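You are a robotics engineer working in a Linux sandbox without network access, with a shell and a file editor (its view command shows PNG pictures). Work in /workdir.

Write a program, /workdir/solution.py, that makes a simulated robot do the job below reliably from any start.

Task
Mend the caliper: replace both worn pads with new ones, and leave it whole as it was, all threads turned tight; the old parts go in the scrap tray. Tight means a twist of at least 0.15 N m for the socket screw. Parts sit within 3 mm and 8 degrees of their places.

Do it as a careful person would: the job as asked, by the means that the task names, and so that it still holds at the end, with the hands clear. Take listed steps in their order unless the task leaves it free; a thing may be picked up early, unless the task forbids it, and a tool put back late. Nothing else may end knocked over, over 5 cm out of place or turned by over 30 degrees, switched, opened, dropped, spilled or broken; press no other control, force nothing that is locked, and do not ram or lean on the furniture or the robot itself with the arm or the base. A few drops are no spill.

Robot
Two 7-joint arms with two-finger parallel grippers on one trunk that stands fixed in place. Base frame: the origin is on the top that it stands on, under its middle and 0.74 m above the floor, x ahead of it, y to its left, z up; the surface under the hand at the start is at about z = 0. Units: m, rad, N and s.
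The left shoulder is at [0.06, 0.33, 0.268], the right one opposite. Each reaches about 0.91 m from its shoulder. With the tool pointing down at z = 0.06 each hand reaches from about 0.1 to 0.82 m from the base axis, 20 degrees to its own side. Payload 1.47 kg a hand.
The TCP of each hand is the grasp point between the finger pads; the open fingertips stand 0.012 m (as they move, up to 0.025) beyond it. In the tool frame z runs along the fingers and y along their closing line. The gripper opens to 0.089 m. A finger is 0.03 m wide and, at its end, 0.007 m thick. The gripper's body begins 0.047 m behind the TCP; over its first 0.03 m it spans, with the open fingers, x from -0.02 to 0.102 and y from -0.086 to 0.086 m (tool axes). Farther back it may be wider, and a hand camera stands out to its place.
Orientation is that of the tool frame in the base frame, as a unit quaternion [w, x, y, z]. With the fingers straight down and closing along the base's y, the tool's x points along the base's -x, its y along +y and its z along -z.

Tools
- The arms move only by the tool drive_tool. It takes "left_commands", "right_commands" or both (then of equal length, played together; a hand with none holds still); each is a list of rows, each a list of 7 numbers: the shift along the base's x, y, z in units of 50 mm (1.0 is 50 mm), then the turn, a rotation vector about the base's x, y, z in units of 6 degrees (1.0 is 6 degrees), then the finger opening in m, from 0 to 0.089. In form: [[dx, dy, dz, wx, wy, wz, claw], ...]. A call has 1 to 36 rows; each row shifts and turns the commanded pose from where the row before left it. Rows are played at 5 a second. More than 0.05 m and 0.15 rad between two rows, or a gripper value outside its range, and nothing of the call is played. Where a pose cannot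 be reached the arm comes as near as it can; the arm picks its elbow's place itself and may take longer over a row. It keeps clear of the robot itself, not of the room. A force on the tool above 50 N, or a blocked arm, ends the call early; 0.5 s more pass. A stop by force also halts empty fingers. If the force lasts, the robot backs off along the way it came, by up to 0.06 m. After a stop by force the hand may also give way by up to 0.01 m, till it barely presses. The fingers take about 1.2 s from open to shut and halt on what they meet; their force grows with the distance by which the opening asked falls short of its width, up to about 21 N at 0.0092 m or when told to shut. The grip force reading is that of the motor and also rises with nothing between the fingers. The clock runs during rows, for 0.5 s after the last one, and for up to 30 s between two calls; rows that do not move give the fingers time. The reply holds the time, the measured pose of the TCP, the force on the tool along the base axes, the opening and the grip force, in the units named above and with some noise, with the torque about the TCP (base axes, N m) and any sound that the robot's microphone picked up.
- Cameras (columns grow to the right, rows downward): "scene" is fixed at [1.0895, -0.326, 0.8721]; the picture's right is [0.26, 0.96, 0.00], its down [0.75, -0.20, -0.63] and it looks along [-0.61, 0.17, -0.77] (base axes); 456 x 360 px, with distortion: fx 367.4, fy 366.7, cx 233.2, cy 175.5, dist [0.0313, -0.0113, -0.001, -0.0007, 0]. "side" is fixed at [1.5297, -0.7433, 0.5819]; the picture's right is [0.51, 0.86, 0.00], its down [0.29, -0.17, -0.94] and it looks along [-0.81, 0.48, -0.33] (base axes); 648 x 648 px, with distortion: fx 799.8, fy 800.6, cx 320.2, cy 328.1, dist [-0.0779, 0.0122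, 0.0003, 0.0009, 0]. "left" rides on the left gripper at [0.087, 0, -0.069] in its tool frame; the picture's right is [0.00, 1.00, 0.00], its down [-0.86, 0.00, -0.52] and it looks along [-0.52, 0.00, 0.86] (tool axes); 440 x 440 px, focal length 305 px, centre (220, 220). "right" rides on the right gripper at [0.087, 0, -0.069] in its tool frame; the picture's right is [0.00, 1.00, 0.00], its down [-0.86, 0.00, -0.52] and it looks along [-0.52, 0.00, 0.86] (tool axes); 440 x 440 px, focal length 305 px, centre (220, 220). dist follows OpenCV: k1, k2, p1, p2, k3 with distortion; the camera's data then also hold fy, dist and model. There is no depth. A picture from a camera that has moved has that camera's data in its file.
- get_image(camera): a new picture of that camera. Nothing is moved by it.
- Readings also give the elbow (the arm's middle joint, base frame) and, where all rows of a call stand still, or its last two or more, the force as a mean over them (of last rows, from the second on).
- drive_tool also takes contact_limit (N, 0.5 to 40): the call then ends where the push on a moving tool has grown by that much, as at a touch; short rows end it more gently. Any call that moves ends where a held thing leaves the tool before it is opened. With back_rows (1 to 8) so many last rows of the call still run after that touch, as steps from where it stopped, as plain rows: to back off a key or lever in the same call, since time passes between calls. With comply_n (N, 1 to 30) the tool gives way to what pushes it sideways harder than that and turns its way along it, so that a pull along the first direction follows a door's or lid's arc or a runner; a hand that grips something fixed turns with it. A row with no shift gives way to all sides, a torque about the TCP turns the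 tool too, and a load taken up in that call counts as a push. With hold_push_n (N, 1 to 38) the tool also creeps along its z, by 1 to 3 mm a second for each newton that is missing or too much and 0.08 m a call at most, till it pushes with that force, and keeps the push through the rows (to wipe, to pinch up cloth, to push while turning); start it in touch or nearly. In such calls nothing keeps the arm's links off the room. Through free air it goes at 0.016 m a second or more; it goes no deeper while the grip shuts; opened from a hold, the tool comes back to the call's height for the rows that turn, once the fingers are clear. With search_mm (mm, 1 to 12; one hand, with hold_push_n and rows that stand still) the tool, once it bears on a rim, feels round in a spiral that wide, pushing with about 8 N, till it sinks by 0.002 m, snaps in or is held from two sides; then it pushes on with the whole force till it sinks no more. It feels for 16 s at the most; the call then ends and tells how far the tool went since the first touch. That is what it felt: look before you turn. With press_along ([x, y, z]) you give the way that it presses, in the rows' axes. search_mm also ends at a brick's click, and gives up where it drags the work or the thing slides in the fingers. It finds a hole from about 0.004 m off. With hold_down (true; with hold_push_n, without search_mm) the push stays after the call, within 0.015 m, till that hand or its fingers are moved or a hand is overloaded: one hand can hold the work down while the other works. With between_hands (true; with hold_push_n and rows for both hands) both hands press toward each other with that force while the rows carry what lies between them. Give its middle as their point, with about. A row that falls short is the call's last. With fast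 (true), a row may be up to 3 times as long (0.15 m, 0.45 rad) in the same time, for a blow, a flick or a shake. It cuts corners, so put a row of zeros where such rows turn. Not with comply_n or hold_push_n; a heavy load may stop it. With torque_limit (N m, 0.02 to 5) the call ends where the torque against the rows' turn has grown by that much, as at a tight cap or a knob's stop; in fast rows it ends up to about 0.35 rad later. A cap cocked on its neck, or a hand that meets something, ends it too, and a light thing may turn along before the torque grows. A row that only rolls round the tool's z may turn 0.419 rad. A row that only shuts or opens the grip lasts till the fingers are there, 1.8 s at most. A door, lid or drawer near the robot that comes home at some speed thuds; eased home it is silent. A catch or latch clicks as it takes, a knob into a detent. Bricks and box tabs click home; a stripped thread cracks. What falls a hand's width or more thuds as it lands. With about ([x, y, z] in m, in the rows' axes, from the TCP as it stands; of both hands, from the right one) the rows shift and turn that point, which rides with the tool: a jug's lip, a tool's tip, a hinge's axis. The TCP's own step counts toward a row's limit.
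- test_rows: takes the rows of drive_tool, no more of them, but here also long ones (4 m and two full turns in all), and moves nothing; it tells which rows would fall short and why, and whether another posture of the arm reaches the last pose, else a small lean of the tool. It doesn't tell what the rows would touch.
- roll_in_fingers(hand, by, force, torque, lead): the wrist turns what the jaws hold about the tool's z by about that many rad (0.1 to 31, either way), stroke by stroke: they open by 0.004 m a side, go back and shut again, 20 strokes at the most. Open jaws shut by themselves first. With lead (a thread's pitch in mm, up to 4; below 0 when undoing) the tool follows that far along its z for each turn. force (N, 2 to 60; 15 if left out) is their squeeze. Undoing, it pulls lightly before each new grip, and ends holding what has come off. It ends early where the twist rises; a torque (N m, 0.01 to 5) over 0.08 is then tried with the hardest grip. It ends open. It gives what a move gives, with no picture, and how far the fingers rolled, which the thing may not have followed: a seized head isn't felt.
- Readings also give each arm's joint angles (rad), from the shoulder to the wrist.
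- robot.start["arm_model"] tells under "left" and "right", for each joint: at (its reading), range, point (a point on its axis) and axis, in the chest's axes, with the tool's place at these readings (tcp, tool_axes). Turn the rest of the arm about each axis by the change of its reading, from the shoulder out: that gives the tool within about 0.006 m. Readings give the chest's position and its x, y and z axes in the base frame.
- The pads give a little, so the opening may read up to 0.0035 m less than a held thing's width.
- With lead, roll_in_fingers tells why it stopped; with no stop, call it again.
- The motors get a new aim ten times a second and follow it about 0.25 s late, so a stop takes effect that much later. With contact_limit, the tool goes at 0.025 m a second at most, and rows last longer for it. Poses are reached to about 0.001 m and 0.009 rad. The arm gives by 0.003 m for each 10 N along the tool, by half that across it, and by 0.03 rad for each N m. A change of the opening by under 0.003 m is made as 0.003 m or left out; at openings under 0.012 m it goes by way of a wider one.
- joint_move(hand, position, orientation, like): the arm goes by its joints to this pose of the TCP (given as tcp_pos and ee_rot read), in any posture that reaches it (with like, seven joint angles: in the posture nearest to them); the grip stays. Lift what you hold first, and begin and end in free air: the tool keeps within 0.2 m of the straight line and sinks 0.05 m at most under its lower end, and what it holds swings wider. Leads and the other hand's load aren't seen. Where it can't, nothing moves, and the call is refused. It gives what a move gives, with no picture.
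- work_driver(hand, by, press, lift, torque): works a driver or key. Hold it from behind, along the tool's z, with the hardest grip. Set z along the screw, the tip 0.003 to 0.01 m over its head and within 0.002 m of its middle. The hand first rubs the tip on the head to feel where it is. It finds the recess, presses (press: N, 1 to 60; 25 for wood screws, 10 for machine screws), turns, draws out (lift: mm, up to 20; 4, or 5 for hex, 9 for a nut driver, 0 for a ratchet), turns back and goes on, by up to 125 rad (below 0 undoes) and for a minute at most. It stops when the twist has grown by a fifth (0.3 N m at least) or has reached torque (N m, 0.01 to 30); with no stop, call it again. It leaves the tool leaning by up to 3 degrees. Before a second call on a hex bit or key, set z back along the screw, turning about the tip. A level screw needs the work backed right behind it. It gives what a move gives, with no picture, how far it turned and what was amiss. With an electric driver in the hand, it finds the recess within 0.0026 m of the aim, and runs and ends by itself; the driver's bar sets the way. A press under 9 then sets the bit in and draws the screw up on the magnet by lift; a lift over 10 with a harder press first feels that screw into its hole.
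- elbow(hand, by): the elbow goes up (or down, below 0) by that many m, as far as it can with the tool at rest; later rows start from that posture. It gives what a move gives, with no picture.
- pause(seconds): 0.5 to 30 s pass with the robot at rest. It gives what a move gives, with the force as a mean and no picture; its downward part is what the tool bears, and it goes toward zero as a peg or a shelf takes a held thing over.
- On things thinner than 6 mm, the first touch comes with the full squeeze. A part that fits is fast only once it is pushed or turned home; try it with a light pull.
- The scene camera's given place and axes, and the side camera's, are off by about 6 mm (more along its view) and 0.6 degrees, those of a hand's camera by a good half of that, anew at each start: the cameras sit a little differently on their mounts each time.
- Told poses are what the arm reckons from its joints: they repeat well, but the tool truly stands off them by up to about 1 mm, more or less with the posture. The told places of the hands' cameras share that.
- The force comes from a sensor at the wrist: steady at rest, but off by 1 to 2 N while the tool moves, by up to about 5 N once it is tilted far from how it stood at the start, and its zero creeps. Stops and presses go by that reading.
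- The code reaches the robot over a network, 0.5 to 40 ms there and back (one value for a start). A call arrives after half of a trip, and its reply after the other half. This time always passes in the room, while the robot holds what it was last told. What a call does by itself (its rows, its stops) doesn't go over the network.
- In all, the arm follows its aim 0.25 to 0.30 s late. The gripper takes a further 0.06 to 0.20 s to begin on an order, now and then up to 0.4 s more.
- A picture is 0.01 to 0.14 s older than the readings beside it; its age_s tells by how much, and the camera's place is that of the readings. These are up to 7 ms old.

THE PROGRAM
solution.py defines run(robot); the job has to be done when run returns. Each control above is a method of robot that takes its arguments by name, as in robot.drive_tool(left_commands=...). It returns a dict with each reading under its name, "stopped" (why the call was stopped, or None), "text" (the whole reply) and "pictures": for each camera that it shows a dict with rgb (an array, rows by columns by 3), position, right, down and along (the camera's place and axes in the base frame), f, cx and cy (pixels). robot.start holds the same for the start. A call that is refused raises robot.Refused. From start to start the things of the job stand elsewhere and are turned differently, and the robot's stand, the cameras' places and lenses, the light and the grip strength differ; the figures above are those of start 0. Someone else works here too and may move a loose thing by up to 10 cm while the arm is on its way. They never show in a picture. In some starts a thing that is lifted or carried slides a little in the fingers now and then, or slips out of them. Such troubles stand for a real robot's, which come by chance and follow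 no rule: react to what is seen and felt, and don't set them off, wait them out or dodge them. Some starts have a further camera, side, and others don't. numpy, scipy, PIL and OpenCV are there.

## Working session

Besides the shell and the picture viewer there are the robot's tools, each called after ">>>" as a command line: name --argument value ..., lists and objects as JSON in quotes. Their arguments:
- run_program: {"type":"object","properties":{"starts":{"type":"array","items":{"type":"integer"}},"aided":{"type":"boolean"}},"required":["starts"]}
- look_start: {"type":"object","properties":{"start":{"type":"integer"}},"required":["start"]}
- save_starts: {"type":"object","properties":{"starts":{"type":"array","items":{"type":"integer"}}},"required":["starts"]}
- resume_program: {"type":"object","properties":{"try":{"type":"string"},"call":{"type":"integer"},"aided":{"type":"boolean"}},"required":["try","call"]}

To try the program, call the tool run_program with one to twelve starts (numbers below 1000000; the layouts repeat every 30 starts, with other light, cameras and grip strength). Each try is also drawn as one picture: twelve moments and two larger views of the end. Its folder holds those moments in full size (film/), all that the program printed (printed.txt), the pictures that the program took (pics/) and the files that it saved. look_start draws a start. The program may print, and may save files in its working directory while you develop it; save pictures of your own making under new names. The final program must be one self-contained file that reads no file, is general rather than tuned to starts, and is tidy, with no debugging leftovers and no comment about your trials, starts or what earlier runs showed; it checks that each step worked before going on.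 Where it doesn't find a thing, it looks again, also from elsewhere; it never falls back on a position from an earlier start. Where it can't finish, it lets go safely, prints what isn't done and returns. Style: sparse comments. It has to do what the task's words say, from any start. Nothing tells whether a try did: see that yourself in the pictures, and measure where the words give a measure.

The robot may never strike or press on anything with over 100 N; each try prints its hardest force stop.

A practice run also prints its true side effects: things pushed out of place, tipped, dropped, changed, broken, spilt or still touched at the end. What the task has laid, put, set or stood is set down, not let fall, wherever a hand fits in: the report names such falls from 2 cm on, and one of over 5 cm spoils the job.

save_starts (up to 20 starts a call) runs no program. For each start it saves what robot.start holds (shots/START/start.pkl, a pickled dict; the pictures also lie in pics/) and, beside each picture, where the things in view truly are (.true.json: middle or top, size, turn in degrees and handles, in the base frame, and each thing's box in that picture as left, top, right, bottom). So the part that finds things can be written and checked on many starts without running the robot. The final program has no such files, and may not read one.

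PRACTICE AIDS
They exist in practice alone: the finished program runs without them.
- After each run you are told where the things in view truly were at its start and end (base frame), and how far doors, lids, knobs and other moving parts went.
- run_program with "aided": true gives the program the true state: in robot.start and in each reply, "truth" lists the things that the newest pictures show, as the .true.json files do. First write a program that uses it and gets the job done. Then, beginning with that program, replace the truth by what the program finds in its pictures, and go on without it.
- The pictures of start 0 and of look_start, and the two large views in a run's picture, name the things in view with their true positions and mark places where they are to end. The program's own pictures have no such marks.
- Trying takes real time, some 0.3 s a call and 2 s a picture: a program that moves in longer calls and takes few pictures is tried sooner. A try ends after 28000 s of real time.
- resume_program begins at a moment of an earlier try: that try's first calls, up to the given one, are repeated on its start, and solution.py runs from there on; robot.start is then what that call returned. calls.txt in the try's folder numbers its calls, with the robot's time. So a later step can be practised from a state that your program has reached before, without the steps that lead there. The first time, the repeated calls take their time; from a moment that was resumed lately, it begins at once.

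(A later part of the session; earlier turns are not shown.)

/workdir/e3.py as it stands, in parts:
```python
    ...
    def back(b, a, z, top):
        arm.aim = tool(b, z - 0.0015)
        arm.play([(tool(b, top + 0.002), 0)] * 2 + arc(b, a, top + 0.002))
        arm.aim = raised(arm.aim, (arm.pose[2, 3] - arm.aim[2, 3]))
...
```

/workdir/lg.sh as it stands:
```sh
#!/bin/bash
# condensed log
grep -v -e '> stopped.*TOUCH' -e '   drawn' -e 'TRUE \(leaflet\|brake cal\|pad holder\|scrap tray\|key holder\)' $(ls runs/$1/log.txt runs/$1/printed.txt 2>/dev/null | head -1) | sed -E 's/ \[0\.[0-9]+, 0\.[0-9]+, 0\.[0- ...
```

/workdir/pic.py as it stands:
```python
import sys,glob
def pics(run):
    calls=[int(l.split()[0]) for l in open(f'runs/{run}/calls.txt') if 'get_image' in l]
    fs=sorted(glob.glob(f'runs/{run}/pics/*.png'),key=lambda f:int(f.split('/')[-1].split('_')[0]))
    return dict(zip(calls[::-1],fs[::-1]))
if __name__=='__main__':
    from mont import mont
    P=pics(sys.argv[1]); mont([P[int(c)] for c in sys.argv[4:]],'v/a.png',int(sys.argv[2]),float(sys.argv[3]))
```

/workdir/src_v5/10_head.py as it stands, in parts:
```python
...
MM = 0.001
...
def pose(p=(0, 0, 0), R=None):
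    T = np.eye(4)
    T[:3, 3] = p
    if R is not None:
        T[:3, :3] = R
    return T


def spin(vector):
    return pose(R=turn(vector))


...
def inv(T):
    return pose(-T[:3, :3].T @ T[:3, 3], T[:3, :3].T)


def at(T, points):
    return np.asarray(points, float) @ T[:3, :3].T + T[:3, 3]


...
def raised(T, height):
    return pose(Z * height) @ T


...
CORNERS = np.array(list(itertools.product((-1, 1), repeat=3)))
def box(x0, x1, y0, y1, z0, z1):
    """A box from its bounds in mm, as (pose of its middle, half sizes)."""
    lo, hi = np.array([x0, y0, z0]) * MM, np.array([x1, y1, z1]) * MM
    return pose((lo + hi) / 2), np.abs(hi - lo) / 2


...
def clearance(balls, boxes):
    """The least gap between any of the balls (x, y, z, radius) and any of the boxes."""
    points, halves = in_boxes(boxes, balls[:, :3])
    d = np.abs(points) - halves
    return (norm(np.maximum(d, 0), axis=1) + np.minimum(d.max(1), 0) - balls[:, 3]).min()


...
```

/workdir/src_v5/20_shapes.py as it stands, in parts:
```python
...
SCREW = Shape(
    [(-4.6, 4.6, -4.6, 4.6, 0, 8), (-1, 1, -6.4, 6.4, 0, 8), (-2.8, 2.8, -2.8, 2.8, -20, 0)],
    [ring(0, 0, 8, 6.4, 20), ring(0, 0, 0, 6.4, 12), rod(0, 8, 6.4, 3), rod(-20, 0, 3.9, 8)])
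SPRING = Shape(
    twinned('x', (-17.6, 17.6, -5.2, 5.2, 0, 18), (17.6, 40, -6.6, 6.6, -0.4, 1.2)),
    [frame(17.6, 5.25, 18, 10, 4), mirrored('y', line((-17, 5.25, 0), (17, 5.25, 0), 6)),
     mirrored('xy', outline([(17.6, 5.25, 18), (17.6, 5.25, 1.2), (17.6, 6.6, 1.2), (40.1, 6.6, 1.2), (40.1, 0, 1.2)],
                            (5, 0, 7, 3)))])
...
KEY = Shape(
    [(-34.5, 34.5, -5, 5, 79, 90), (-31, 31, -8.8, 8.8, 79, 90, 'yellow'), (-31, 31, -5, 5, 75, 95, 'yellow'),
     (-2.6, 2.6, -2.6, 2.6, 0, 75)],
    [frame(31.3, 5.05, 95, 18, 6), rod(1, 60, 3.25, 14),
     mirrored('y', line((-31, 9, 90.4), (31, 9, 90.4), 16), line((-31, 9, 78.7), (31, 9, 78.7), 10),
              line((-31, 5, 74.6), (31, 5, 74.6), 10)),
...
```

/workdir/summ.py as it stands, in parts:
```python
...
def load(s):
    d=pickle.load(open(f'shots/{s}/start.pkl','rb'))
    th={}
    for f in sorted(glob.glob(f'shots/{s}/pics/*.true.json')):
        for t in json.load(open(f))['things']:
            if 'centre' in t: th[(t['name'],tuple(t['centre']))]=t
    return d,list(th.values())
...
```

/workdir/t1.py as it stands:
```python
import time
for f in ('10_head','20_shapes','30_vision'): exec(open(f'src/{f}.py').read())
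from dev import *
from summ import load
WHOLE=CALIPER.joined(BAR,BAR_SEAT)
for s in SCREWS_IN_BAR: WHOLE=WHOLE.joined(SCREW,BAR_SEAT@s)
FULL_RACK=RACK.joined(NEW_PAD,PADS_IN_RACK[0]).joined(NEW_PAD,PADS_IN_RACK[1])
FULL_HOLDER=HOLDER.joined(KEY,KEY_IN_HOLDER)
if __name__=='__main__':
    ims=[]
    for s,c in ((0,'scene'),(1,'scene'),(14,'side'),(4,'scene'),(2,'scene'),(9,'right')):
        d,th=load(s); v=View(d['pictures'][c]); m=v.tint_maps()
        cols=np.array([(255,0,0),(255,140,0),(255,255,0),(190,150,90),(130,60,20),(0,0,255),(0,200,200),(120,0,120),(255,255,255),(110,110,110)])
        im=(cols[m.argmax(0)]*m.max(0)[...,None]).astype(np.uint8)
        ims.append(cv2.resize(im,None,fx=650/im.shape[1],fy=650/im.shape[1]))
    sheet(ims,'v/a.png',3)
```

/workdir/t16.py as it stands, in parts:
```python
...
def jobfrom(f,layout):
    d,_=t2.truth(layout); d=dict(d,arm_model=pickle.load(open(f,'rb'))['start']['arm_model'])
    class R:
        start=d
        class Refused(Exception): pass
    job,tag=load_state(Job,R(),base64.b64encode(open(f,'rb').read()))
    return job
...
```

View /workdir/v/a.png

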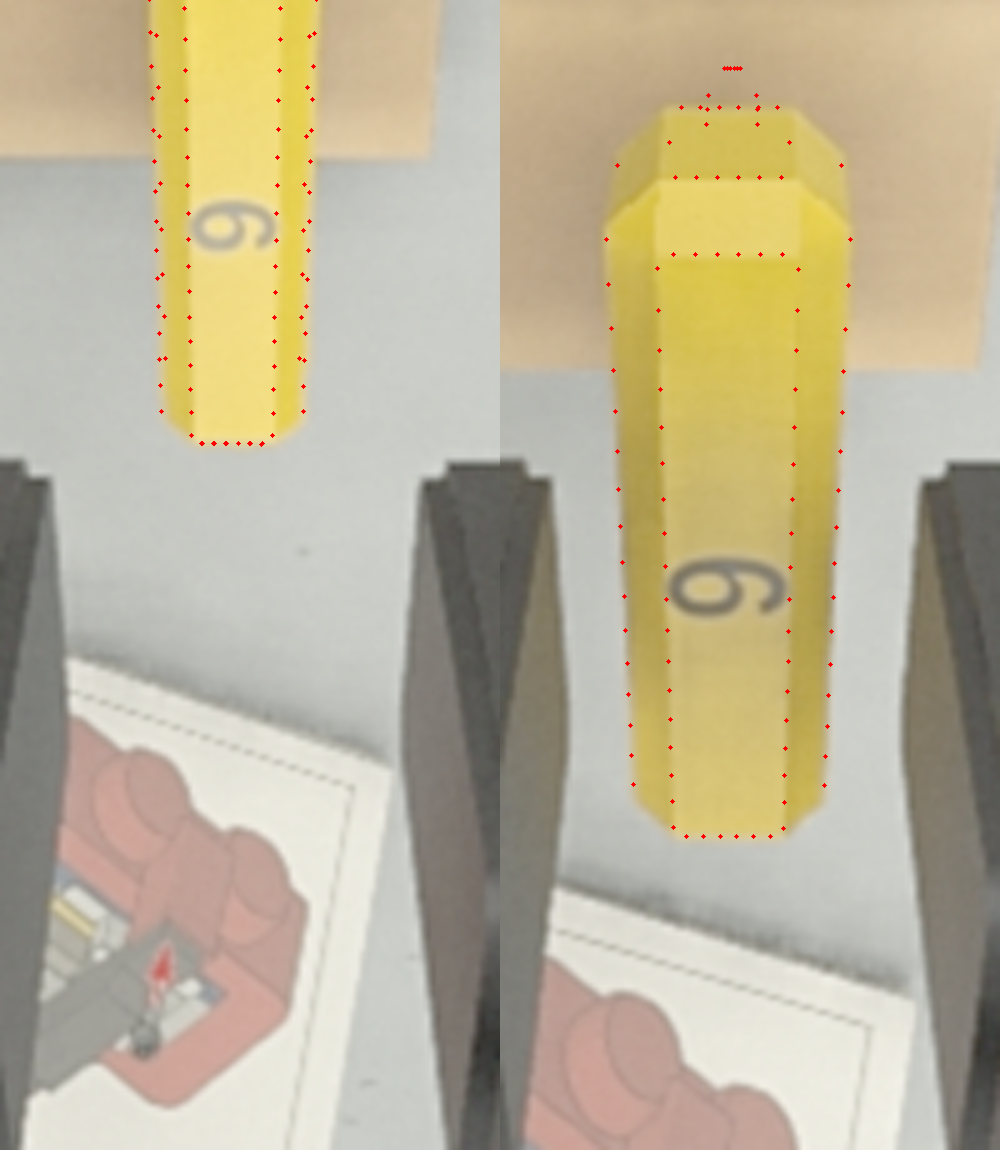

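```bash
cd /workdir && for r in 159 160 155; do echo == $r; ./lg.sh 042_start$r 190 | grep -v -e poised -e 'stroke' -e BINDS -e settle -e 'spot ' | grep -B4 -A9 "left the tool" | grep -v -e "TRUE socket" | head -60; done
```

```text
== 159
[148 288s] take bar 0.024 [ 0. 0. -1.] [ 0.4456 -0.2817 0. ]
[151 292s] TRUE hex key [0.664, -0.439, 0.054] -125.0
[151 292s] inspect bar 0.8958 [ 0.2 -0.1 0.2 -3.4 -6.4 -0.6]
[154 297s] gripped 0.0241 [ 0.1 0.1 -0. 0.4 3.8 1.6] [-0.22 -0.32 -0.1 ]
[155 298s] <drive_tool> stopped in row 7 (right hand): the held thing left the tool; the comma
[155 298s] lift stopped stopped in row 7 (right hand): the held thing left the tool; the comma [-0.4 -0.4 -0.2]
[155 298s] TROUBLE the bar has slipped out of the fingers
[169 320s] hunt bar 1.5102 0.7712 caliper [ 0.5657 -0.1419 0.1198] [[-0.71, 0.71, 0.0], [-0.71, -0.71, -0.0], [0.0, -0.0, 1.0]]
[169 320s] take bar 0.024 [ 0. 0. -1.] [ 0.4251 -0.2621 0. ]
[172 327s] inspect bar 0.869 [ 0.4 0. -0.3 0.6 -11.2 -0.5]
[175 332s] gripped 0.0241 [-0.1 0.1 -0.2 -1.8 -2.1 1.6] [-0.19 -0.27 0. ]
[180 338s] TRUE retaining bar [0.425, -0.262, 0.04] 75.0
[180 338s] gauge bar 0.8621 [ 0.6 0.4 -0.8 1.2 -8.4 0.3] 0.0241
--
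[218 396s] take worn pad 1 0.03 [ 0. 0. -1.] [0.2765 0.0866 0.0098]
[221 400s] TRUE pad spring [0.527, -0.342, 0.009] 75.0
[221 400s] inspect worn pad 1 0.8 [ 0.7 0.6 0.2 9.3 -9.8 3.4]
[226 406s] gripped 0.0299 [-0.4 -0.1 -0.6 0.8 1.8 -4.3] [-0.14 0.13 -0.15]
[227 408s] <drive_tool> stopped in row 6 (right hand): the held thing left the tool; the comma
[227 408s] lift stopped stopped in row 6 (right hand): the held thing left the tool; the comma [-0.2 -0.1 -0.6]
[227 408s] TROUBLE the worn pad 1 has slipped out of the fingers
[241 431s] hunt worn pad 1 1.3412 0.6718 caliper [ 0.5808 -0.1261 0.073 ] [[-0.71, 0.7, 0.0], [-0.7, -0.71, 0.01], [0.01, 0.0, 1.0]]
[241 431s] take worn pad 1 0.03 [ 0. 0. -1.] [0.2765 0.0866 0.0098]
[244 438s] inspect worn pad 1 0.7938 [ 0.8 0.7 -0.1 8.5 -7.9 -1.5]
[247 442s] gripped 0.0299 [ 0.1 0. 0.1 -4. 2.5 3.8] [-0.44 0.04 -0.09]
[252 450s] TRUE worn pad [0.3, 0.069, 0.081] -128.0
[252 450s] gauge wide 0 0.3579 0.4783 [ 3.3 -2.8 -1.3 -14.9 -10.2 -1.7]
[252 450s] gauge wide -4 0.4783 0.7097 [ 2. -1.9 -4.9 -57.1 -67.1 -1.3]
[252 450s] gauge worn pad 1 0.7097 [ 2.8 -0.2 -4.9 -3.6 -88.1 -1.3] 0.0299
--
[337 572s] take spring 2 0.035 [ 0. 0. -1.] [ 0.548 -0.1591 0.0904]
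[339 574s] locate spring 2 0.7957 [ 0.1 -0.6 -0.1 -0.8 -0.2 10.1]
[341 575s] locate spring 2 0.7778 [-0. 0.3 -0.3 -0.8 -0.2 -0.2]
[344 580s] gripped 0.0357 [ 0.5 0.3 0.1 0.5 0.1 -4. ] [-0.21 0.01 0.26]
[346 583s] <drive_tool> stopped in row 3 (right hand): the held thing left the tool; the comma
[346 583s] TROUBLE the spring 2 has slipped out of the fingers
[350 590s] TRUE pad spring [0.508, -0.344, 0.009] 80.0
[360 606s] hunt spring 2 1.3742 0.7474 None [ 0.5075 -0.3446 0.0094] [[-0.17, -0.99, 0.0], [0.99, -0.17, 0.0], [-0.0, 0.0, 1.0]]
[360 606s] take spring 2 0.035 [ 0. 0. -1.] [ 0.548 -0.1591 0.0904]
[363 612s] locate spring 2 0.7935 [ 0.2 0.1 -0.3 -0.1 -0.3 14.7]
[365 613s] locate spring 2 0.7 [-0.1 0.2 -0.1 -1.5 -0.3 -3.9]
[369 619s] gripped 0.0357 [-0.1 0.3 -0.1 -1.9 -1. -0.3] [-0.26 0.22 0.09]
[374 626s] TRUE pad spring [0.549, -0.159, 0.134] 135.0
[374 626s] gauge spring 2 0.8889 [ 0. 0.2 -0.4 -0.1 -21.3 2.6] 0.0357
== 160
[201 406s] inspect key 0.616 [ -2.3 1.6 0.7 -13.6 -3.6 0.7]
[203 407s] locate holder 0.6814 [-0.1 -0.2 -0. -0.4 2.2 -1.9]
[203 407s] inspect key 0.5963 [ 0.1 0.2 -0.1 0.1 -0.1 -2.4]
[205 411s] gripped 0.0176 [-0.3 0.4 -0.1 0.6 -3.3 -3.5] [ 0.32 -0.05 0.81]
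[208 419s] <joint_move> stopped (right hand): the held thing left the tool; the commanded pose is now the measured one
[208 419s] TROUBLE the key has slipped out of the fingers
[209 422s] <drive_tool> heard: thud
[211 423s] TRUE pad spring [0.549, -0.158, 0.099] 133.0
[211 423s] TRUE hex key [0.366, -0.124, 0.009] 8.0
[227 450s] hunt key 1.48 0.714 None [ 0.3654 -0.1255 0.0068] [[0.99, 0.13, 0.0], [-0.01, 0.07, 1.0], [0.13, -0.99, 0.07]]
[227 450s] take key 0.07 [ 0. -0.83 -0.56] [ 0.7327 -0.4902 0.0056]
[230 458s] locate key 0.5988 [ 0.2 -0.1 -0.4 2.3 0.2 -0.4]
[232 459s] locate key 0.6959 [-0.7 0.5 -0.3 2.2 0.7 3. ]
[234 464s] gripped 0.07 [ 0.4 0.1 0.5 -0.9 1.3 -0.5] [ 0.2 -0.01 0.76]
--
[499 884s] inspect key 0.8522 [-0.5 1.1 -0.4 5. 7.6 -2.3]
[501 885s] locate holder 0.8119 [ 0.2 -0.4 0.2 -0.4 0.8 -3.1]
[501 885s] inspect key 0.8257 [-0.3 1.2 -0.2 12.4 3.6 2.3]
[504 890s] gripped 0.0176 [-0.2 0.3 0.6 0.5 0. 0.7] [ 0.47 -0.23 0.27]
[506 893s] <drive_tool> heard: thud | stopped in row 3 (right hand): the held thing left the tool; the commanded pose is now the measured one
[506 893s] TROUBLE the key has slipped out of the fingers
[510 898s] TRUE hex key [0.628, -0.375, 0.009] -128.0
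[520 914s] hunt key 1.3614 0.5971 None [ 0.6277 -0.3758 0.0073] [[0.6, 0.8, 0.0], [-0.06, 0.04, 1.0], [0.79, -0.6, 0.07]]
[520 914s] take key 0.07 [-0. -1. -0.07] [ 0.3637 -0.1653 0.0033]
[523 921s] locate key 0.5541 [ 0.1 -0.2 -0.4 1.7 1.7 -0.3]
[525 922s] locate key 0.5959 [-0.4 0.4 -0.4 1.9 2. -2. ]
[528 927s] gripped 0.07 [ 0.7 -0.4 -0.8 2.6 -5.7 2.8] [ 0.2 -0.25 0.29]
[531 930s] TRUE hex key [0.627, -0.375, 0.099] -128.0
[531 930s] gauge wide -4 0.6667 0.7597 [-1. 0.8 7. 53.6 71. -2.9]
== 155
```

```bash
cd /workdir && cat > solution.py <<'EOF'
def run(robot):
    s=robot.start
    print(s['t'],s['stopped'],s['right_opening'],s['right_finger_force'],s['right_tcp_pos'])
    robot.get_image(camera='right')
    for k in range(3):
        r=robot.drive_tool(right_commands=[[0,0,0.1*k,0,0,0,0]]*3)
        print(r['t'],r['stopped'],r['right_opening'],r['right_finger_force'],[l for l in r['text'].split('\n') if 'heard' in l])
    robot.get_image(camera='right')
EOF
```

```text
(no output)
```

>>> resume_program --try "042_start160" --call 208 --aided true

```text
start 160: the program ran to its end; ended at 423 s after 5 calls; force stops 0; side effects: none; picture: runs/043_start160/film.png
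truly, at the start (base frame, m): new brake pad middle [0.804, -0.301, 0.04], turned 147.0 degrees; pad spring middle [0.583, -0.124, 0.099], turned 135.0 degrees; new brake pad middle [0.778, -0.342, 0.04], turned 147.0 degrees; pad spring middle [0.549, -0.158, 0.099], turned 135.0 degrees; retaining bar middle [0.566, -0.141, 0.119], turned 135.0 degrees; socket screw middle [0.607, -0.1, 0.114], turned 135.0 degrees; socket screw middle [0.525, -0.182, 0.114], turned 135.0 degrees; worn pad middle [0.582, -0.125, 0.072], turned 135.0 degrees; worn pad middle [0.55, -0.157, 0.072], turned -45.0 degrees; scrap tray top [0.246, 0.06, 0.004], turned 128.0 degrees; leaflet middle [0.363, -0.47, 0.133], turned 147.0 degrees; brake caliper middle [0.566, -0.141, 0.072], turned 135.0 degrees; scrap tray middle [0.246, 0.06, 0.015], turned 128.0 degrees; hex key middle [0.732, -0.49, 0.054], turned -109.0 degrees
truly, at the end (base frame, m): new brake pad middle [0.804, -0.301, 0.04], turned 147.0 degrees; pad spring middle [0.583, -0.124, 0.099], turned 135.0 degrees; new brake pad middle [0.778, -0.342, 0.04], turned 147.0 degrees; pad spring middle [0.549, -0.158, 0.099], turned 133.0 degrees; retaining bar middle [0.566, -0.141, 0.119], turned 135.0 degrees; socket screw middle [0.607, -0.1, 0.122], turned 114.0 degrees; socket screw middle [0.525, -0.182, 0.12], turned -21.0 degrees; worn pad middle [0.582, -0.125, 0.072], turned 135.0 degrees; worn pad middle [0.55, -0.157, 0.072], turned -45.0 degrees; scrap tray top [0.246, 0.06, 0.004], turned 128.0 degrees; brake caliper middle [0.566, -0.141, 0.072], turned 135.0 degrees; hex key middle [0.366, -0.124, 0.009], turned 8.0 degrees; pad holder middle [0.792, -0.32, 0.013], turned 147.0 degrees; leaflet middle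 [0.363, -0.47, 0.133], turned 147.0 degrees; key holder middle [0.695, -0.476, 0.018], turned 162.0 degrees
419.4 stopped (right hand): the held thing left the tool; the commanded pose is now the measured one 0.0 22.1 [0.5672, -0.1737, 0.24]
420.6 None 0.0 22.4 ['heard: thud']
421.7 None 0.0 22.6 []
422.9 None 0.0 22.2 []
```

>>> resume_program --try "042_start161" --call 172 --aided true

```text
start 161: the program ran to its end; ended at 312 s after 5 calls; force stops 0; side effects: none; picture: runs/044_start161/film.png
truly, at the start (base frame, m): new brake pad middle [0.791, -0.253, 0.04], turned 135.0 degrees; pad spring middle [0.583, -0.124, 0.099], turned 135.0 degrees; new brake pad middle [0.756, -0.287, 0.04], turned 135.0 degrees; pad spring middle [0.549, -0.158, 0.099], turned 135.0 degrees; retaining bar middle [0.566, -0.141, 0.119], turned 135.0 degrees; socket screw middle [0.607, -0.1, 0.114], turned 135.0 degrees; socket screw middle [0.525, -0.182, 0.114], turned 135.0 degrees; worn pad middle [0.582, -0.125, 0.072], turned 135.0 degrees; worn pad middle [0.55, -0.157, 0.072], turned -45.0 degrees; scrap tray top [0.248, 0.05, 0.004], turned 102.0 degrees; leaflet middle [0.362, -0.462, 0.133], turned 126.0 degrees; scrap tray middle [0.248, 0.05, 0.015], turned 102.0 degrees; brake caliper middle [0.566, -0.141, 0.072], turned 135.0 degrees
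truly, at the end (base frame, m): new brake pad middle [0.791, -0.253, 0.04], turned 135.0 degrees; pad spring middle [0.583, -0.124, 0.099], turned 135.0 degrees; new brake pad middle [0.756, -0.287, 0.04], turned 135.0 degrees; pad spring middle [0.548, -0.158, 0.099], turned 134.0 degrees; retaining bar middle [0.565, -0.141, 0.119], turned 135.0 degrees; socket screw middle [0.606, -0.1, 0.122], turned -87.0 degrees; socket screw middle [0.524, -0.182, 0.114], turned 135.0 degrees; worn pad middle [0.581, -0.126, 0.072], turned 135.0 degrees; worn pad middle [0.549, -0.157, 0.072], turned -45.0 degrees; scrap tray top [0.248, 0.05, 0.004], turned 102.0 degrees; hex key middle [0.545, -0.07, 0.094], turned 141.0 degrees; brake caliper middle [0.565, -0.141, 0.072], turned 135.0 degrees; pad holder middle [0.775, -0.268, 0.013], turned 135.0 degrees; key holder middle [0.668, -0.399, 0.018], turned 164.0 degrees
308.4 stopped in row 11 (right hand): the held thing left the tool; the commanded pose is now the measured one 0.0 23.0 [0.6042, -0.0975, 0.2125]
309.6 None 0.0 22.8 []
310.8 None 0.0 22.6 []
311.9 None 0.0 22.2 []
```

>>> resume_program --try "042_start161" --call 117 --aided true

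```text
start 161: the program ran to its end; ended at 226 s after 5 calls; force stops 0; side effects: none; picture: runs/045_start161/film.png
truly, at the start (base frame, m): new brake pad middle [0.791, -0.253, 0.04], turned 135.0 degrees; pad spring middle [0.583, -0.124, 0.099], turned 135.0 degrees; new brake pad middle [0.756, -0.287, 0.04], turned 135.0 degrees; pad spring middle [0.549, -0.158, 0.099], turned 135.0 degrees; retaining bar middle [0.566, -0.141, 0.119], turned 135.0 degrees; socket screw middle [0.607, -0.1, 0.114], turned 135.0 degrees; socket screw middle [0.525, -0.182, 0.114], turned 135.0 degrees; worn pad middle [0.582, -0.125, 0.072], turned 135.0 degrees; worn pad middle [0.55, -0.157, 0.072], turned -45.0 degrees; scrap tray top [0.248, 0.05, 0.004], turned 102.0 degrees; leaflet middle [0.362, -0.462, 0.133], turned 126.0 degrees; scrap tray middle [0.248, 0.05, 0.015], turned 102.0 degrees; brake caliper middle [0.566, -0.141, 0.072], turned 135.0 degrees
truly, at the end (base frame, m): new brake pad middle [0.791, -0.253, 0.04], turned 135.0 degrees; pad spring middle [0.582, -0.124, 0.099], turned 135.0 degrees; new brake pad middle [0.756, -0.287, 0.04], turned 135.0 degrees; pad spring middle [0.549, -0.158, 0.099], turned 135.0 degrees; retaining bar middle [0.565, -0.141, 0.119], turned 135.0 degrees; socket screw middle [0.606, -0.1, 0.122], turned -84.0 degrees; socket screw middle [0.524, -0.182, 0.114], turned 135.0 degrees; worn pad middle [0.581, -0.125, 0.072], turned 135.0 degrees; worn pad middle [0.55, -0.157, 0.072], turned -45.0 degrees; scrap tray top [0.248, 0.05, 0.004], turned 102.0 degrees; brake caliper middle [0.565, -0.141, 0.072], turned 135.0 degrees; hex key middle [0.468, 0.014, 0.009], turned -49.0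 degrees; pad holder middle [0.775, -0.268, 0.013], turned 135.0 degrees; key holder middle [0.669, -0.399, 0.018], turned 165.0 degrees
222.5 stopped in row 12 (right hand): the held thing left the tool; the commanded pose is now the measured one 0.0 22.5 [0.6074, -0.0962, 0.2239]
223.7 None 0.0 22.0 ['heard: thud']
224.9 None 0.0 22.3 []
226.0 None 0.0 22.3 []
```

```bash
cd /workdir && ls runs | sed -n '/030/,$p' | tr '\n' ' '; grep -c "left the tool" runs/*/printed.txt runs/*/log.txt | grep -v ':0'; grep -c "TROUBLE.*slipped" runs/*/printed.txt | grep -v ':0'
```

```text
030_start128 030_start134 031_start134 032_start122 032_start123 032_start125 032_start149 033_start149 034_start149 035_start149 036_start149 037_start149 038_start149 039_start149 040_start149 041_start6 042_start155 042_start156 042_start157 042_start159 042_start160 042_start161 043_start160 044_start161 045_start161 runs/007_start0/printed.txt:1
runs/007_start3/printed.txt:4
runs/019_start82/printed.txt:1
runs/021_start112/printed.txt:3
runs/022_start112/printed.txt:4
runs/028_start121/printed.txt:1
runs/030_start134/printed.txt:7
runs/032_start125/printed.txt:1
runs/032_start149/printed.txt:2
runs/043_start160/printed.txt:1
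runs/044_start161/printed.txt:1
runs/045_start161/printed.txt:1
runs/042_start159/log.txt:5
runs/042_start160/log.txt:3
runs/042_start161/log.txt:2
runs/021_start112/printed.txt:2
runs/022_start112/printed.txt:3
runs/023_start112/printed.txt:1
runs/024_start112/printed.txt:2
runs/025_start112/printed.txt:2
runs/026_start111/printed.txt:2
runs/028_start121/printed.txt:1
runs/030_start134/printed.txt:7
runs/032_start125/printed.txt:1
runs/032_start149/printed.txt:2
runs/041_start6/printed.txt:2
runs/042_start159/printed.txt:3
runs/042_start160/printed.txt:3
runs/042_start161/printed.txt:1
```

```bash
cd /workdir && python3 pic.py 042_start161 3 1.3 181 183 185; ls runs/042_start161/*.pkl runs/042_start160/*.pkl; cat lib.py e8.py th.sh mk.sh
```

```text
runs/042_start160/state_022.pkl
runs/042_start160/state_103.pkl
runs/042_start160/state_303.pkl
runs/042_start160/state_310.pkl
runs/042_start160/state_324.pkl
runs/042_start160/state_339.pkl
runs/042_start160/state_353.pkl
runs/042_start160/state_385.pkl
runs/042_start160/state_403.pkl
runs/042_start160/state_419.pkl
runs/042_start160/state_435.pkl
runs/042_start160/state_455.pkl
runs/042_start160/state_475.pkl
runs/042_start160/state_496.pkl
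runs/042_start161/state_050.pkl
import glob,time,sys
for f in sorted(glob.glob('src/*.py')): exec(open(f).read())
exec(open('devtail.py').read())
from dev import *
from summ import load
def hview(f,mount,opening=.089):
    p=loadpic(f); tool=camera_pose(p)@inv(pose((0.088,0,-0.069))@pose(R=CAMERA_IN_TOOL[:3,:3]))
    v=View(p,mount,placed(tool,finger_boxes(opening))); v.tool=tool; return v
def show(v,items,s=3,crop=None,label=''):
    U=[];O=[]
    for sh,T in items:
        others=[b for s2,T2 in items if T2 is not T for b in placed(T2,s2.boxes)]
        _,uv,n=v.edges_of(sh,T,others)
        if len(uv): o,w=v.edge_offsets(uv,n,1.5); U.append(uv); O.append((abs(o)<.9)&(w>.3))
    return overlay(v.rgb,np.vstack(U),np.concatenate(O),s=s,crop=crop,label=label)
def state(f):
    st=pickle.load(open(f,'rb')); st['T']={n:T for n,s,T,b in st['things']}; st['S']={n:SHAPES[s] for n,s,T,b in st['things']}; return st
def throw(job, part, rng):
    arm = job.arm; src = part.pose[:3, 3].copy()
    dst = job.things['caliper' if part.root().name != 'caliper' else 'tray' if part.shape is WORN_PAD else 'rack'].pose[:3, 3]
    if part.shape is KEY: job.take_key()
    else: job.take(part, lambda: [(0, part.pose)])
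    for _ in range(200):
        a = rng.uniform(0, 6.3); p = src + (dst - src) * rng.uniform(0, 1) + rng.uniform(0.03, 0.2) * np.array([np.cos(a), np.sin(a), 0])
        p[2] = rng.uniform(0.13, 0.24)
        T = pose(p) @ spin(Z * rng.uniform(0, 6.3)) @ DOWN @ spin(Y * rng.uniform(-0.5, 0.9)) @ spin(X * rng.uniform(-0.5, 0.5))
        q = arm.posture(T)
        if p[0] < XMAX and q is not None and job.room([q], 0.089, True) > 0.02 and job.route(T, arm.opening): break
    job.travel(T)
    trace('FORCED DROP', part.name, p)
    arm.grip(OPEN); arm.grip(0); arm.opening = 0
    job.check_hold()
def run(robot):
    if 'BLOB' in globals(): job, tag = load_state(Job, robot, BLOB)
    else:
        job = Job(Spy(robot)); job.attempt(job.prepare); save_state(job, 0)
    rng = np.random.default_rng(SEED); res = []
    for name in NAMES:
        part = job.things[name]; t0 = _LAST.get('t', 0); thrown = []
        def step():
            if not thrown:
                thrown.append(1); throw(job, part, rng)
            if part.shape is KEY: job.return_key()
            elif part.shape is WORN_PAD: job.scrap(name)
            elif not (part.base or upright(part.pose)): raise Trouble('not upright')
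        try:
            job.attempt(step); res.append((name, 'OK', round(_LAST['t'] - t0))); save_state(job, 0)
        except Exception:
            print(traceback.format_exc()[-600:]); res.append((name, 'FAIL')); job.arm.view(); job.fixed_views()
            if job.held or part.shape is KEY: break
            del job.things[name]
            NAMES[:] = [n if n != name else next(m for m in NAMES if m in job.things) for n in NAMES] if any(m in job.things for m in NAMES) else []
    print(res)
#!/bin/bash
# th.sh state.pkl SEED "names"
( echo "SEED = $2; NAMES = $3; XMAX = ${4:-0.75}"; cat e8.py ) > e_tmp.py
if [ "$1" = - ]; then python3 build.py e_tmp.py; else python3 build.py e_tmp.py $1; fi
#!/bin/bash
# mk.sh state.pkl 'DROPS' STOP
( echo "DROPS = $2; STOP = ${3:-99}"; cat e6.py ) > e_tmp.py
if [ "$1" = - ]; then python3 build.py e_tmp.py; else python3 build.py e_tmp.py $1; fi
```

View /workdir/v/a.png

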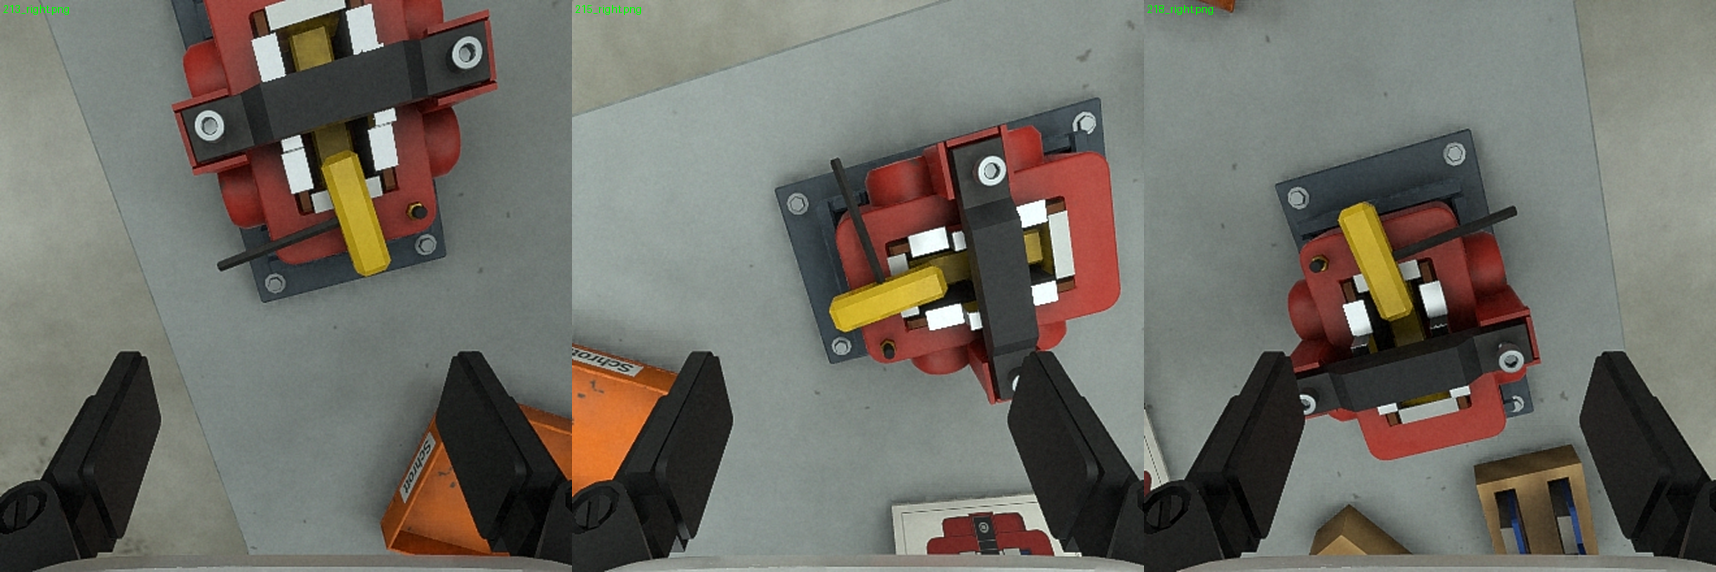

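```bash
cd /workdir && cat mock.py; sed -n 1,30p t2.py
```

```text
# kinematic mock: checks planning on every layout
from lib import *
import t2, sys
class Fake:
    def __init__(s,st): s.start=st
LOG=[]
import lib
def trace(*a): pass
lib.trace=trace
def m_play(self,steps,**o):
    for T,claw in steps:
        q=self.posture(T,self.joints,3.05)
        if q is None and T[2,3]<.3: LOG.append('unreach %s'%np.round(T[:3,3],3))
        elif q is not None:
            if np.abs(q-self.joints).max()>0.7: LOG.append('jointjump %s'%np.round(q-self.joints,1))
            self.joints=q
        self.aim=self.pose=T; self.claw=claw; self.opening=max(claw,JOB.want) if claw==0 else claw
    self.stopped=None; self.t=getattr(self,'t',0)+len(steps)*.2+.5
    return True
def m_jump(self,T,q): self.aim=self.pose=T; self.joints=q; self.t=getattr(self,'t',0)+3
Arm.play,Arm.jump,Arm.view=m_play,m_jump,lambda s:None
class M(Job):
    want=0
    def inspect(s,*a): return False
    def locate(s,*a): return False
    def gauge(s,*a,**k): pass
    def plan(s,part,places,choice):
        g,T=Job.plan(s,part,places,choice)
        if g:
            s.want=g.width
            LOG.append('%s w%.0f lean%.0f->%.0f tilt%.0f'%(part.name.replace(' ',''),g.width*1000,np.degrees(np.arccos(-g.tool[2,2])),np.degrees(np.arccos(-(T@g.tool)[2,2])),np.degrees(np.arccos(min(T[2,2],1)))))
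        return g,T
    def feel(s,*a): Job.feel(s,*a); return 0
    def lower(s,target,entry):
        s.arm.move(target@inv(s.hold)); return 0
    def work_screw(s,end,undo):
        a,b=s.ready_key(end,1 if undo else -1)[::1 if undo else -1]
        if undo: LOG.append('sweep %.0f'%np.degrees(b-a))
        s.feel_screw(end)
        s.stroke(s.head(end),0,a,b);s.stroke(s.head(end),.007,a,b); s.arm.move(raised(s.arm.aim,.03))
    def find_caliper(s):
        s.add('caliper',CALIPER,s.true['caliper'])
        for arm in s.arms: arm.move(raised(arm.aim,max(.42-arm.aim[2,3],0)))
        s.arm,w=sorted(s.arms,key=lambda a:-norm(a.shoulder-s.true['caliper'][:3,3])); s.park(); s.arm=w
    def find_leaflet(s): s.add('leaflet',LEAFLET,s.true['leaflet'])
    def find(s,k):
        n=[]; Arm.view=lambda a:n.append(1); s.look(s.true[k][:3,3],.33); Arm.view=lambda a:None
        if not n: LOG.append('NOLOOK '+k)
        return s.add(k,FIRST_LOOKS[k][0],s.true[k])
    def calibrate(s): s.travel(pose(s.true['caliper'][:3,3])@flat(0,0,np.pi,.24)@DOWN)
def draw(job,tag):
    im=np.full((420,420,3),255,np.uint8); c=job.things['caliper'].pose[:3,3]
    px=lambda P:np.c_[210-(P[:,1]-c[1])*350,210-(P[:,0]-c[0])*350].astype(np.int32)
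    for t in job.things.values():
        for B,h in placed(t.pose,t.shape.boxes): cv2.polylines(im,[cv2.convexHull(px(at(B,CORNERS*h)))],True,(200,0,0) if t.name[:3] in('bar','spr','wor') else (0,0,0))
    for B,h in ROBOT: cv2.polylines(im,[cv2.convexHull(px(at(B,CORNERS*h)))],True,(0,0,255))
    cv2.putText(im,str(tag),(3,14),0,.5,(0,120,0)); return im
ims=[]; ALL=[t2.truth(s)[1] for s in range(30)]
MI=np.diag([1.,-1,1,1]); ALL+=[{k:MI@T@(MI if k=='holder' else np.diag([-1.,1,1,1])) for k,T in o.items()} for o in ALL]
for s in (map(int,sys.argv[1:]) if sys.argv[1:] else range(30)):
    d,o=t2.truth(s)
    if 'caliper' not in o: print(s,'no caliper'); continue
    for k in set(FIRST_LOOKS)-set(o):
        def dist(o2): return sum(norm(o2[n][:3,3]-o[n][:3,3]) for n in o)/len(o) if all(n in o2 for n in o) and k in o2 else 9
        o2=min(ALL,key=dist); o[k]=pose(o['caliper'][:3,3]-o2['caliper'][:3,3])@o2[k]; print(' (guessed %s %.2f)'%(k,dist(o2)),end='')
    JOB=job=M(Fake(d)); job.true=o; LOG.clear(); t0=time.time()
    try:
        job.prepare()
        for name,f in job.steps():
            if name=='fit new pad 1': ims.append(draw(job,s))
            f()
        res='OK'
    except Trouble as e:
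        ims.append(draw(job,'%d fail'%s))
        if len(sys.argv)==2: raise
        res='FAIL at %s: %s'%(name,e)
    print(s,res,'%.0fs cpu'%(time.time()-t0),'|'.join(LOG),flush=True)
if ims: sheet(ims,'v/mock.png',min(5,len(ims)))
from t1 import *
def truth(s):
    d,th=load(s); o={}
    g=lambda n:[t for t in th if t['name']==n]
    F=lambda t:flat(*t['centre'][:2],rad(t['yaw']))
    for k,n in (('caliper','retaining bar'),('tray','scrap tray'),('leaflet','leaflet')):
        if g(n): o[k]=F(g(n)[0])
    if g('hex key'): o['holder']=F(g('hex key')[0])@inv(flat(-0.035,0,np.pi/2))
    p=g('new brake pad')
    if len(p)>=2:
        c=np.mean([t['centre'] for t in p],0); o['rack']=flat(c[0],c[1],rad(p[0]['yaw']))@pose((0,-0.0022,0))
    return d,o
SH=dict(caliper=WHOLE,tray=TRAY,leaflet=LEAFLET,holder=FULL_HOLDER,rack=FULL_RACK)
def hsl(v):
    rgb = cv2.GaussianBlur(v.rgb.astype(np.float32), (0, 0), 0.8) + 2
    plain = (rgb.max(2) < 1.35 * rgb.min(2)) & (rgb.mean(2) > 60)
    rgb = rgb / np.median(rgb[plain], axis=0)
    return cv2.cvtColor(rgb.astype(np.float32),cv2.COLOR_RGB2HSV)
if __name__=='__main__':
  acc={}
  for s in range(30):
    d,o=truth(s)
    for c,p in d['pictures'].items():
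        v=View(p); H=hsl(v)
        for k,T in o.items():
            sh=SH[k]; P=at(T,sh.dots); ok=~hidden(v.camera[:3,3],P,placed(T,sh.boxes)); uv=v.project(P); ok&=v.inside(uv)
            for t in set(sh.tints):
                m=ok&(sh.tints==t)
                if m.sum()>15:
                    h=H[(uv[m,1]+.5).astype(int),(uv[m,0]+.5).astype(int)].copy(); h[:,0]=(h[:,0]+60)%360-60
```

```bash
cd /workdir && cp -r src src_v6 && cat > mc_gen.py <<'EOF'
# random resting poses of dropped parts
from t16 import *
def settle(job,part,xy,rng):
    sh=part.shape
    pts=np.vstack([sh.edges[::2,:3],sh.corners])
    com={KEY:Z*0.066,SCREW:Z*-0.003,SPRING:Z*0.008}.get(sh,sh.middle)
    boxes=[b for b in job.boxes(part) if clearance(np.array([[*xy,z,0] for z in (0,.05,.1,.15,.2)]),[b])<0.13]+[box(-500,1500,-1200,1200,-100,0)]
    fr,hv=(np.array(c) for c in zip(*boxes)); back=fr[:,:3,:3].transpose(0,2,1); off=back@fr[:,:3,3:]; hv=hv[...,None]
    def hit(T): return (np.abs(back@at(T,pts).T-off)<hv).all(1).any()
    T=pose((*xy,0.32),Rotation.random(random_state=rng).as_matrix())@pose(-com)
    while not hit(raised(T,-0.002)): T=raised(T,-0.002)
    fails=0
    for k in range(6000):
        s=10**rng.uniform(-1.2,0)
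        c=pose(at(T,com)); N=pose(np.r_[rng.normal(0,1.2*MM*s,2),-abs(rng.normal(0,0.6*MM*s))-0.25*MM*s])@c@spin(rng.normal(0,0.09*s,3))@inv(c)@T
        if not hit(N): T=N; fails=0
        else:
            fails+=1
            if fails>600: break
    return T
rng=np.random.default_rng(int(sys.argv[1])); out=[]
files=[]
for d in sorted(glob.glob('runs/*')):
    if int(d[5:8])>=18:
        for f in sorted(glob.glob(d+'/state_*.pkl')):
            st=pickle.load(open(f,'rb'))
            if isinstance(st['tag'],int) and len(st['things'])==13 and (st['tag']>0 or st['n']<60): files.append((f,st['tag'],int(d.split('start')[1])%30))
WHO={0:'key',13:'key',3:'bar',12:'bar',4:'spring 1',5:'spring 2',10:'spring 1',11:'spring 2',6:'worn pad 1',7:'worn pad 2',8:'new pad 1',9:'new pad 2'}
files=[f for f in files if f[1] in WHO]; print(len(files))
t0=time.time()
while time.time()-t0<400:
    f,tag,lay=files[rng.integers(len(files))]
    job=jobfrom(f,lay); part=job.things[WHO[tag]]
    src=part.pose[:2,3]; cal=job.things['caliper'].pose[:2,3]
    dst=job.things['tray'].pose[:2,3] if tag in (6,7) else cal
    hull=cv2.convexHull(np.float32(np.vstack([at(B,CORNERS*h)[:,:2] for B,h in job.boxes()]))*1000)
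    while True:
        xy=src+(dst-src)*rng.choice([0,1,rng.uniform()])+rng.normal(0,0.06,2)
        if cv2.pointPolygonTest(hull,tuple(xy*1000),True)>-40: break
    T=settle(job,part,xy,rng); out.append((f,lay,part.name,T))
pickle.dump(out,open('mc_%s.pkl'%sys.argv[1],'wb')); print(len(out))
EOF
(OMP_NUM_THREADS=1 python3 mc_gen.py 1 & OMP_NUM_THREADS=1 python3 mc_gen.py 2; wait)
```

```text
190
4134
190
4099
```

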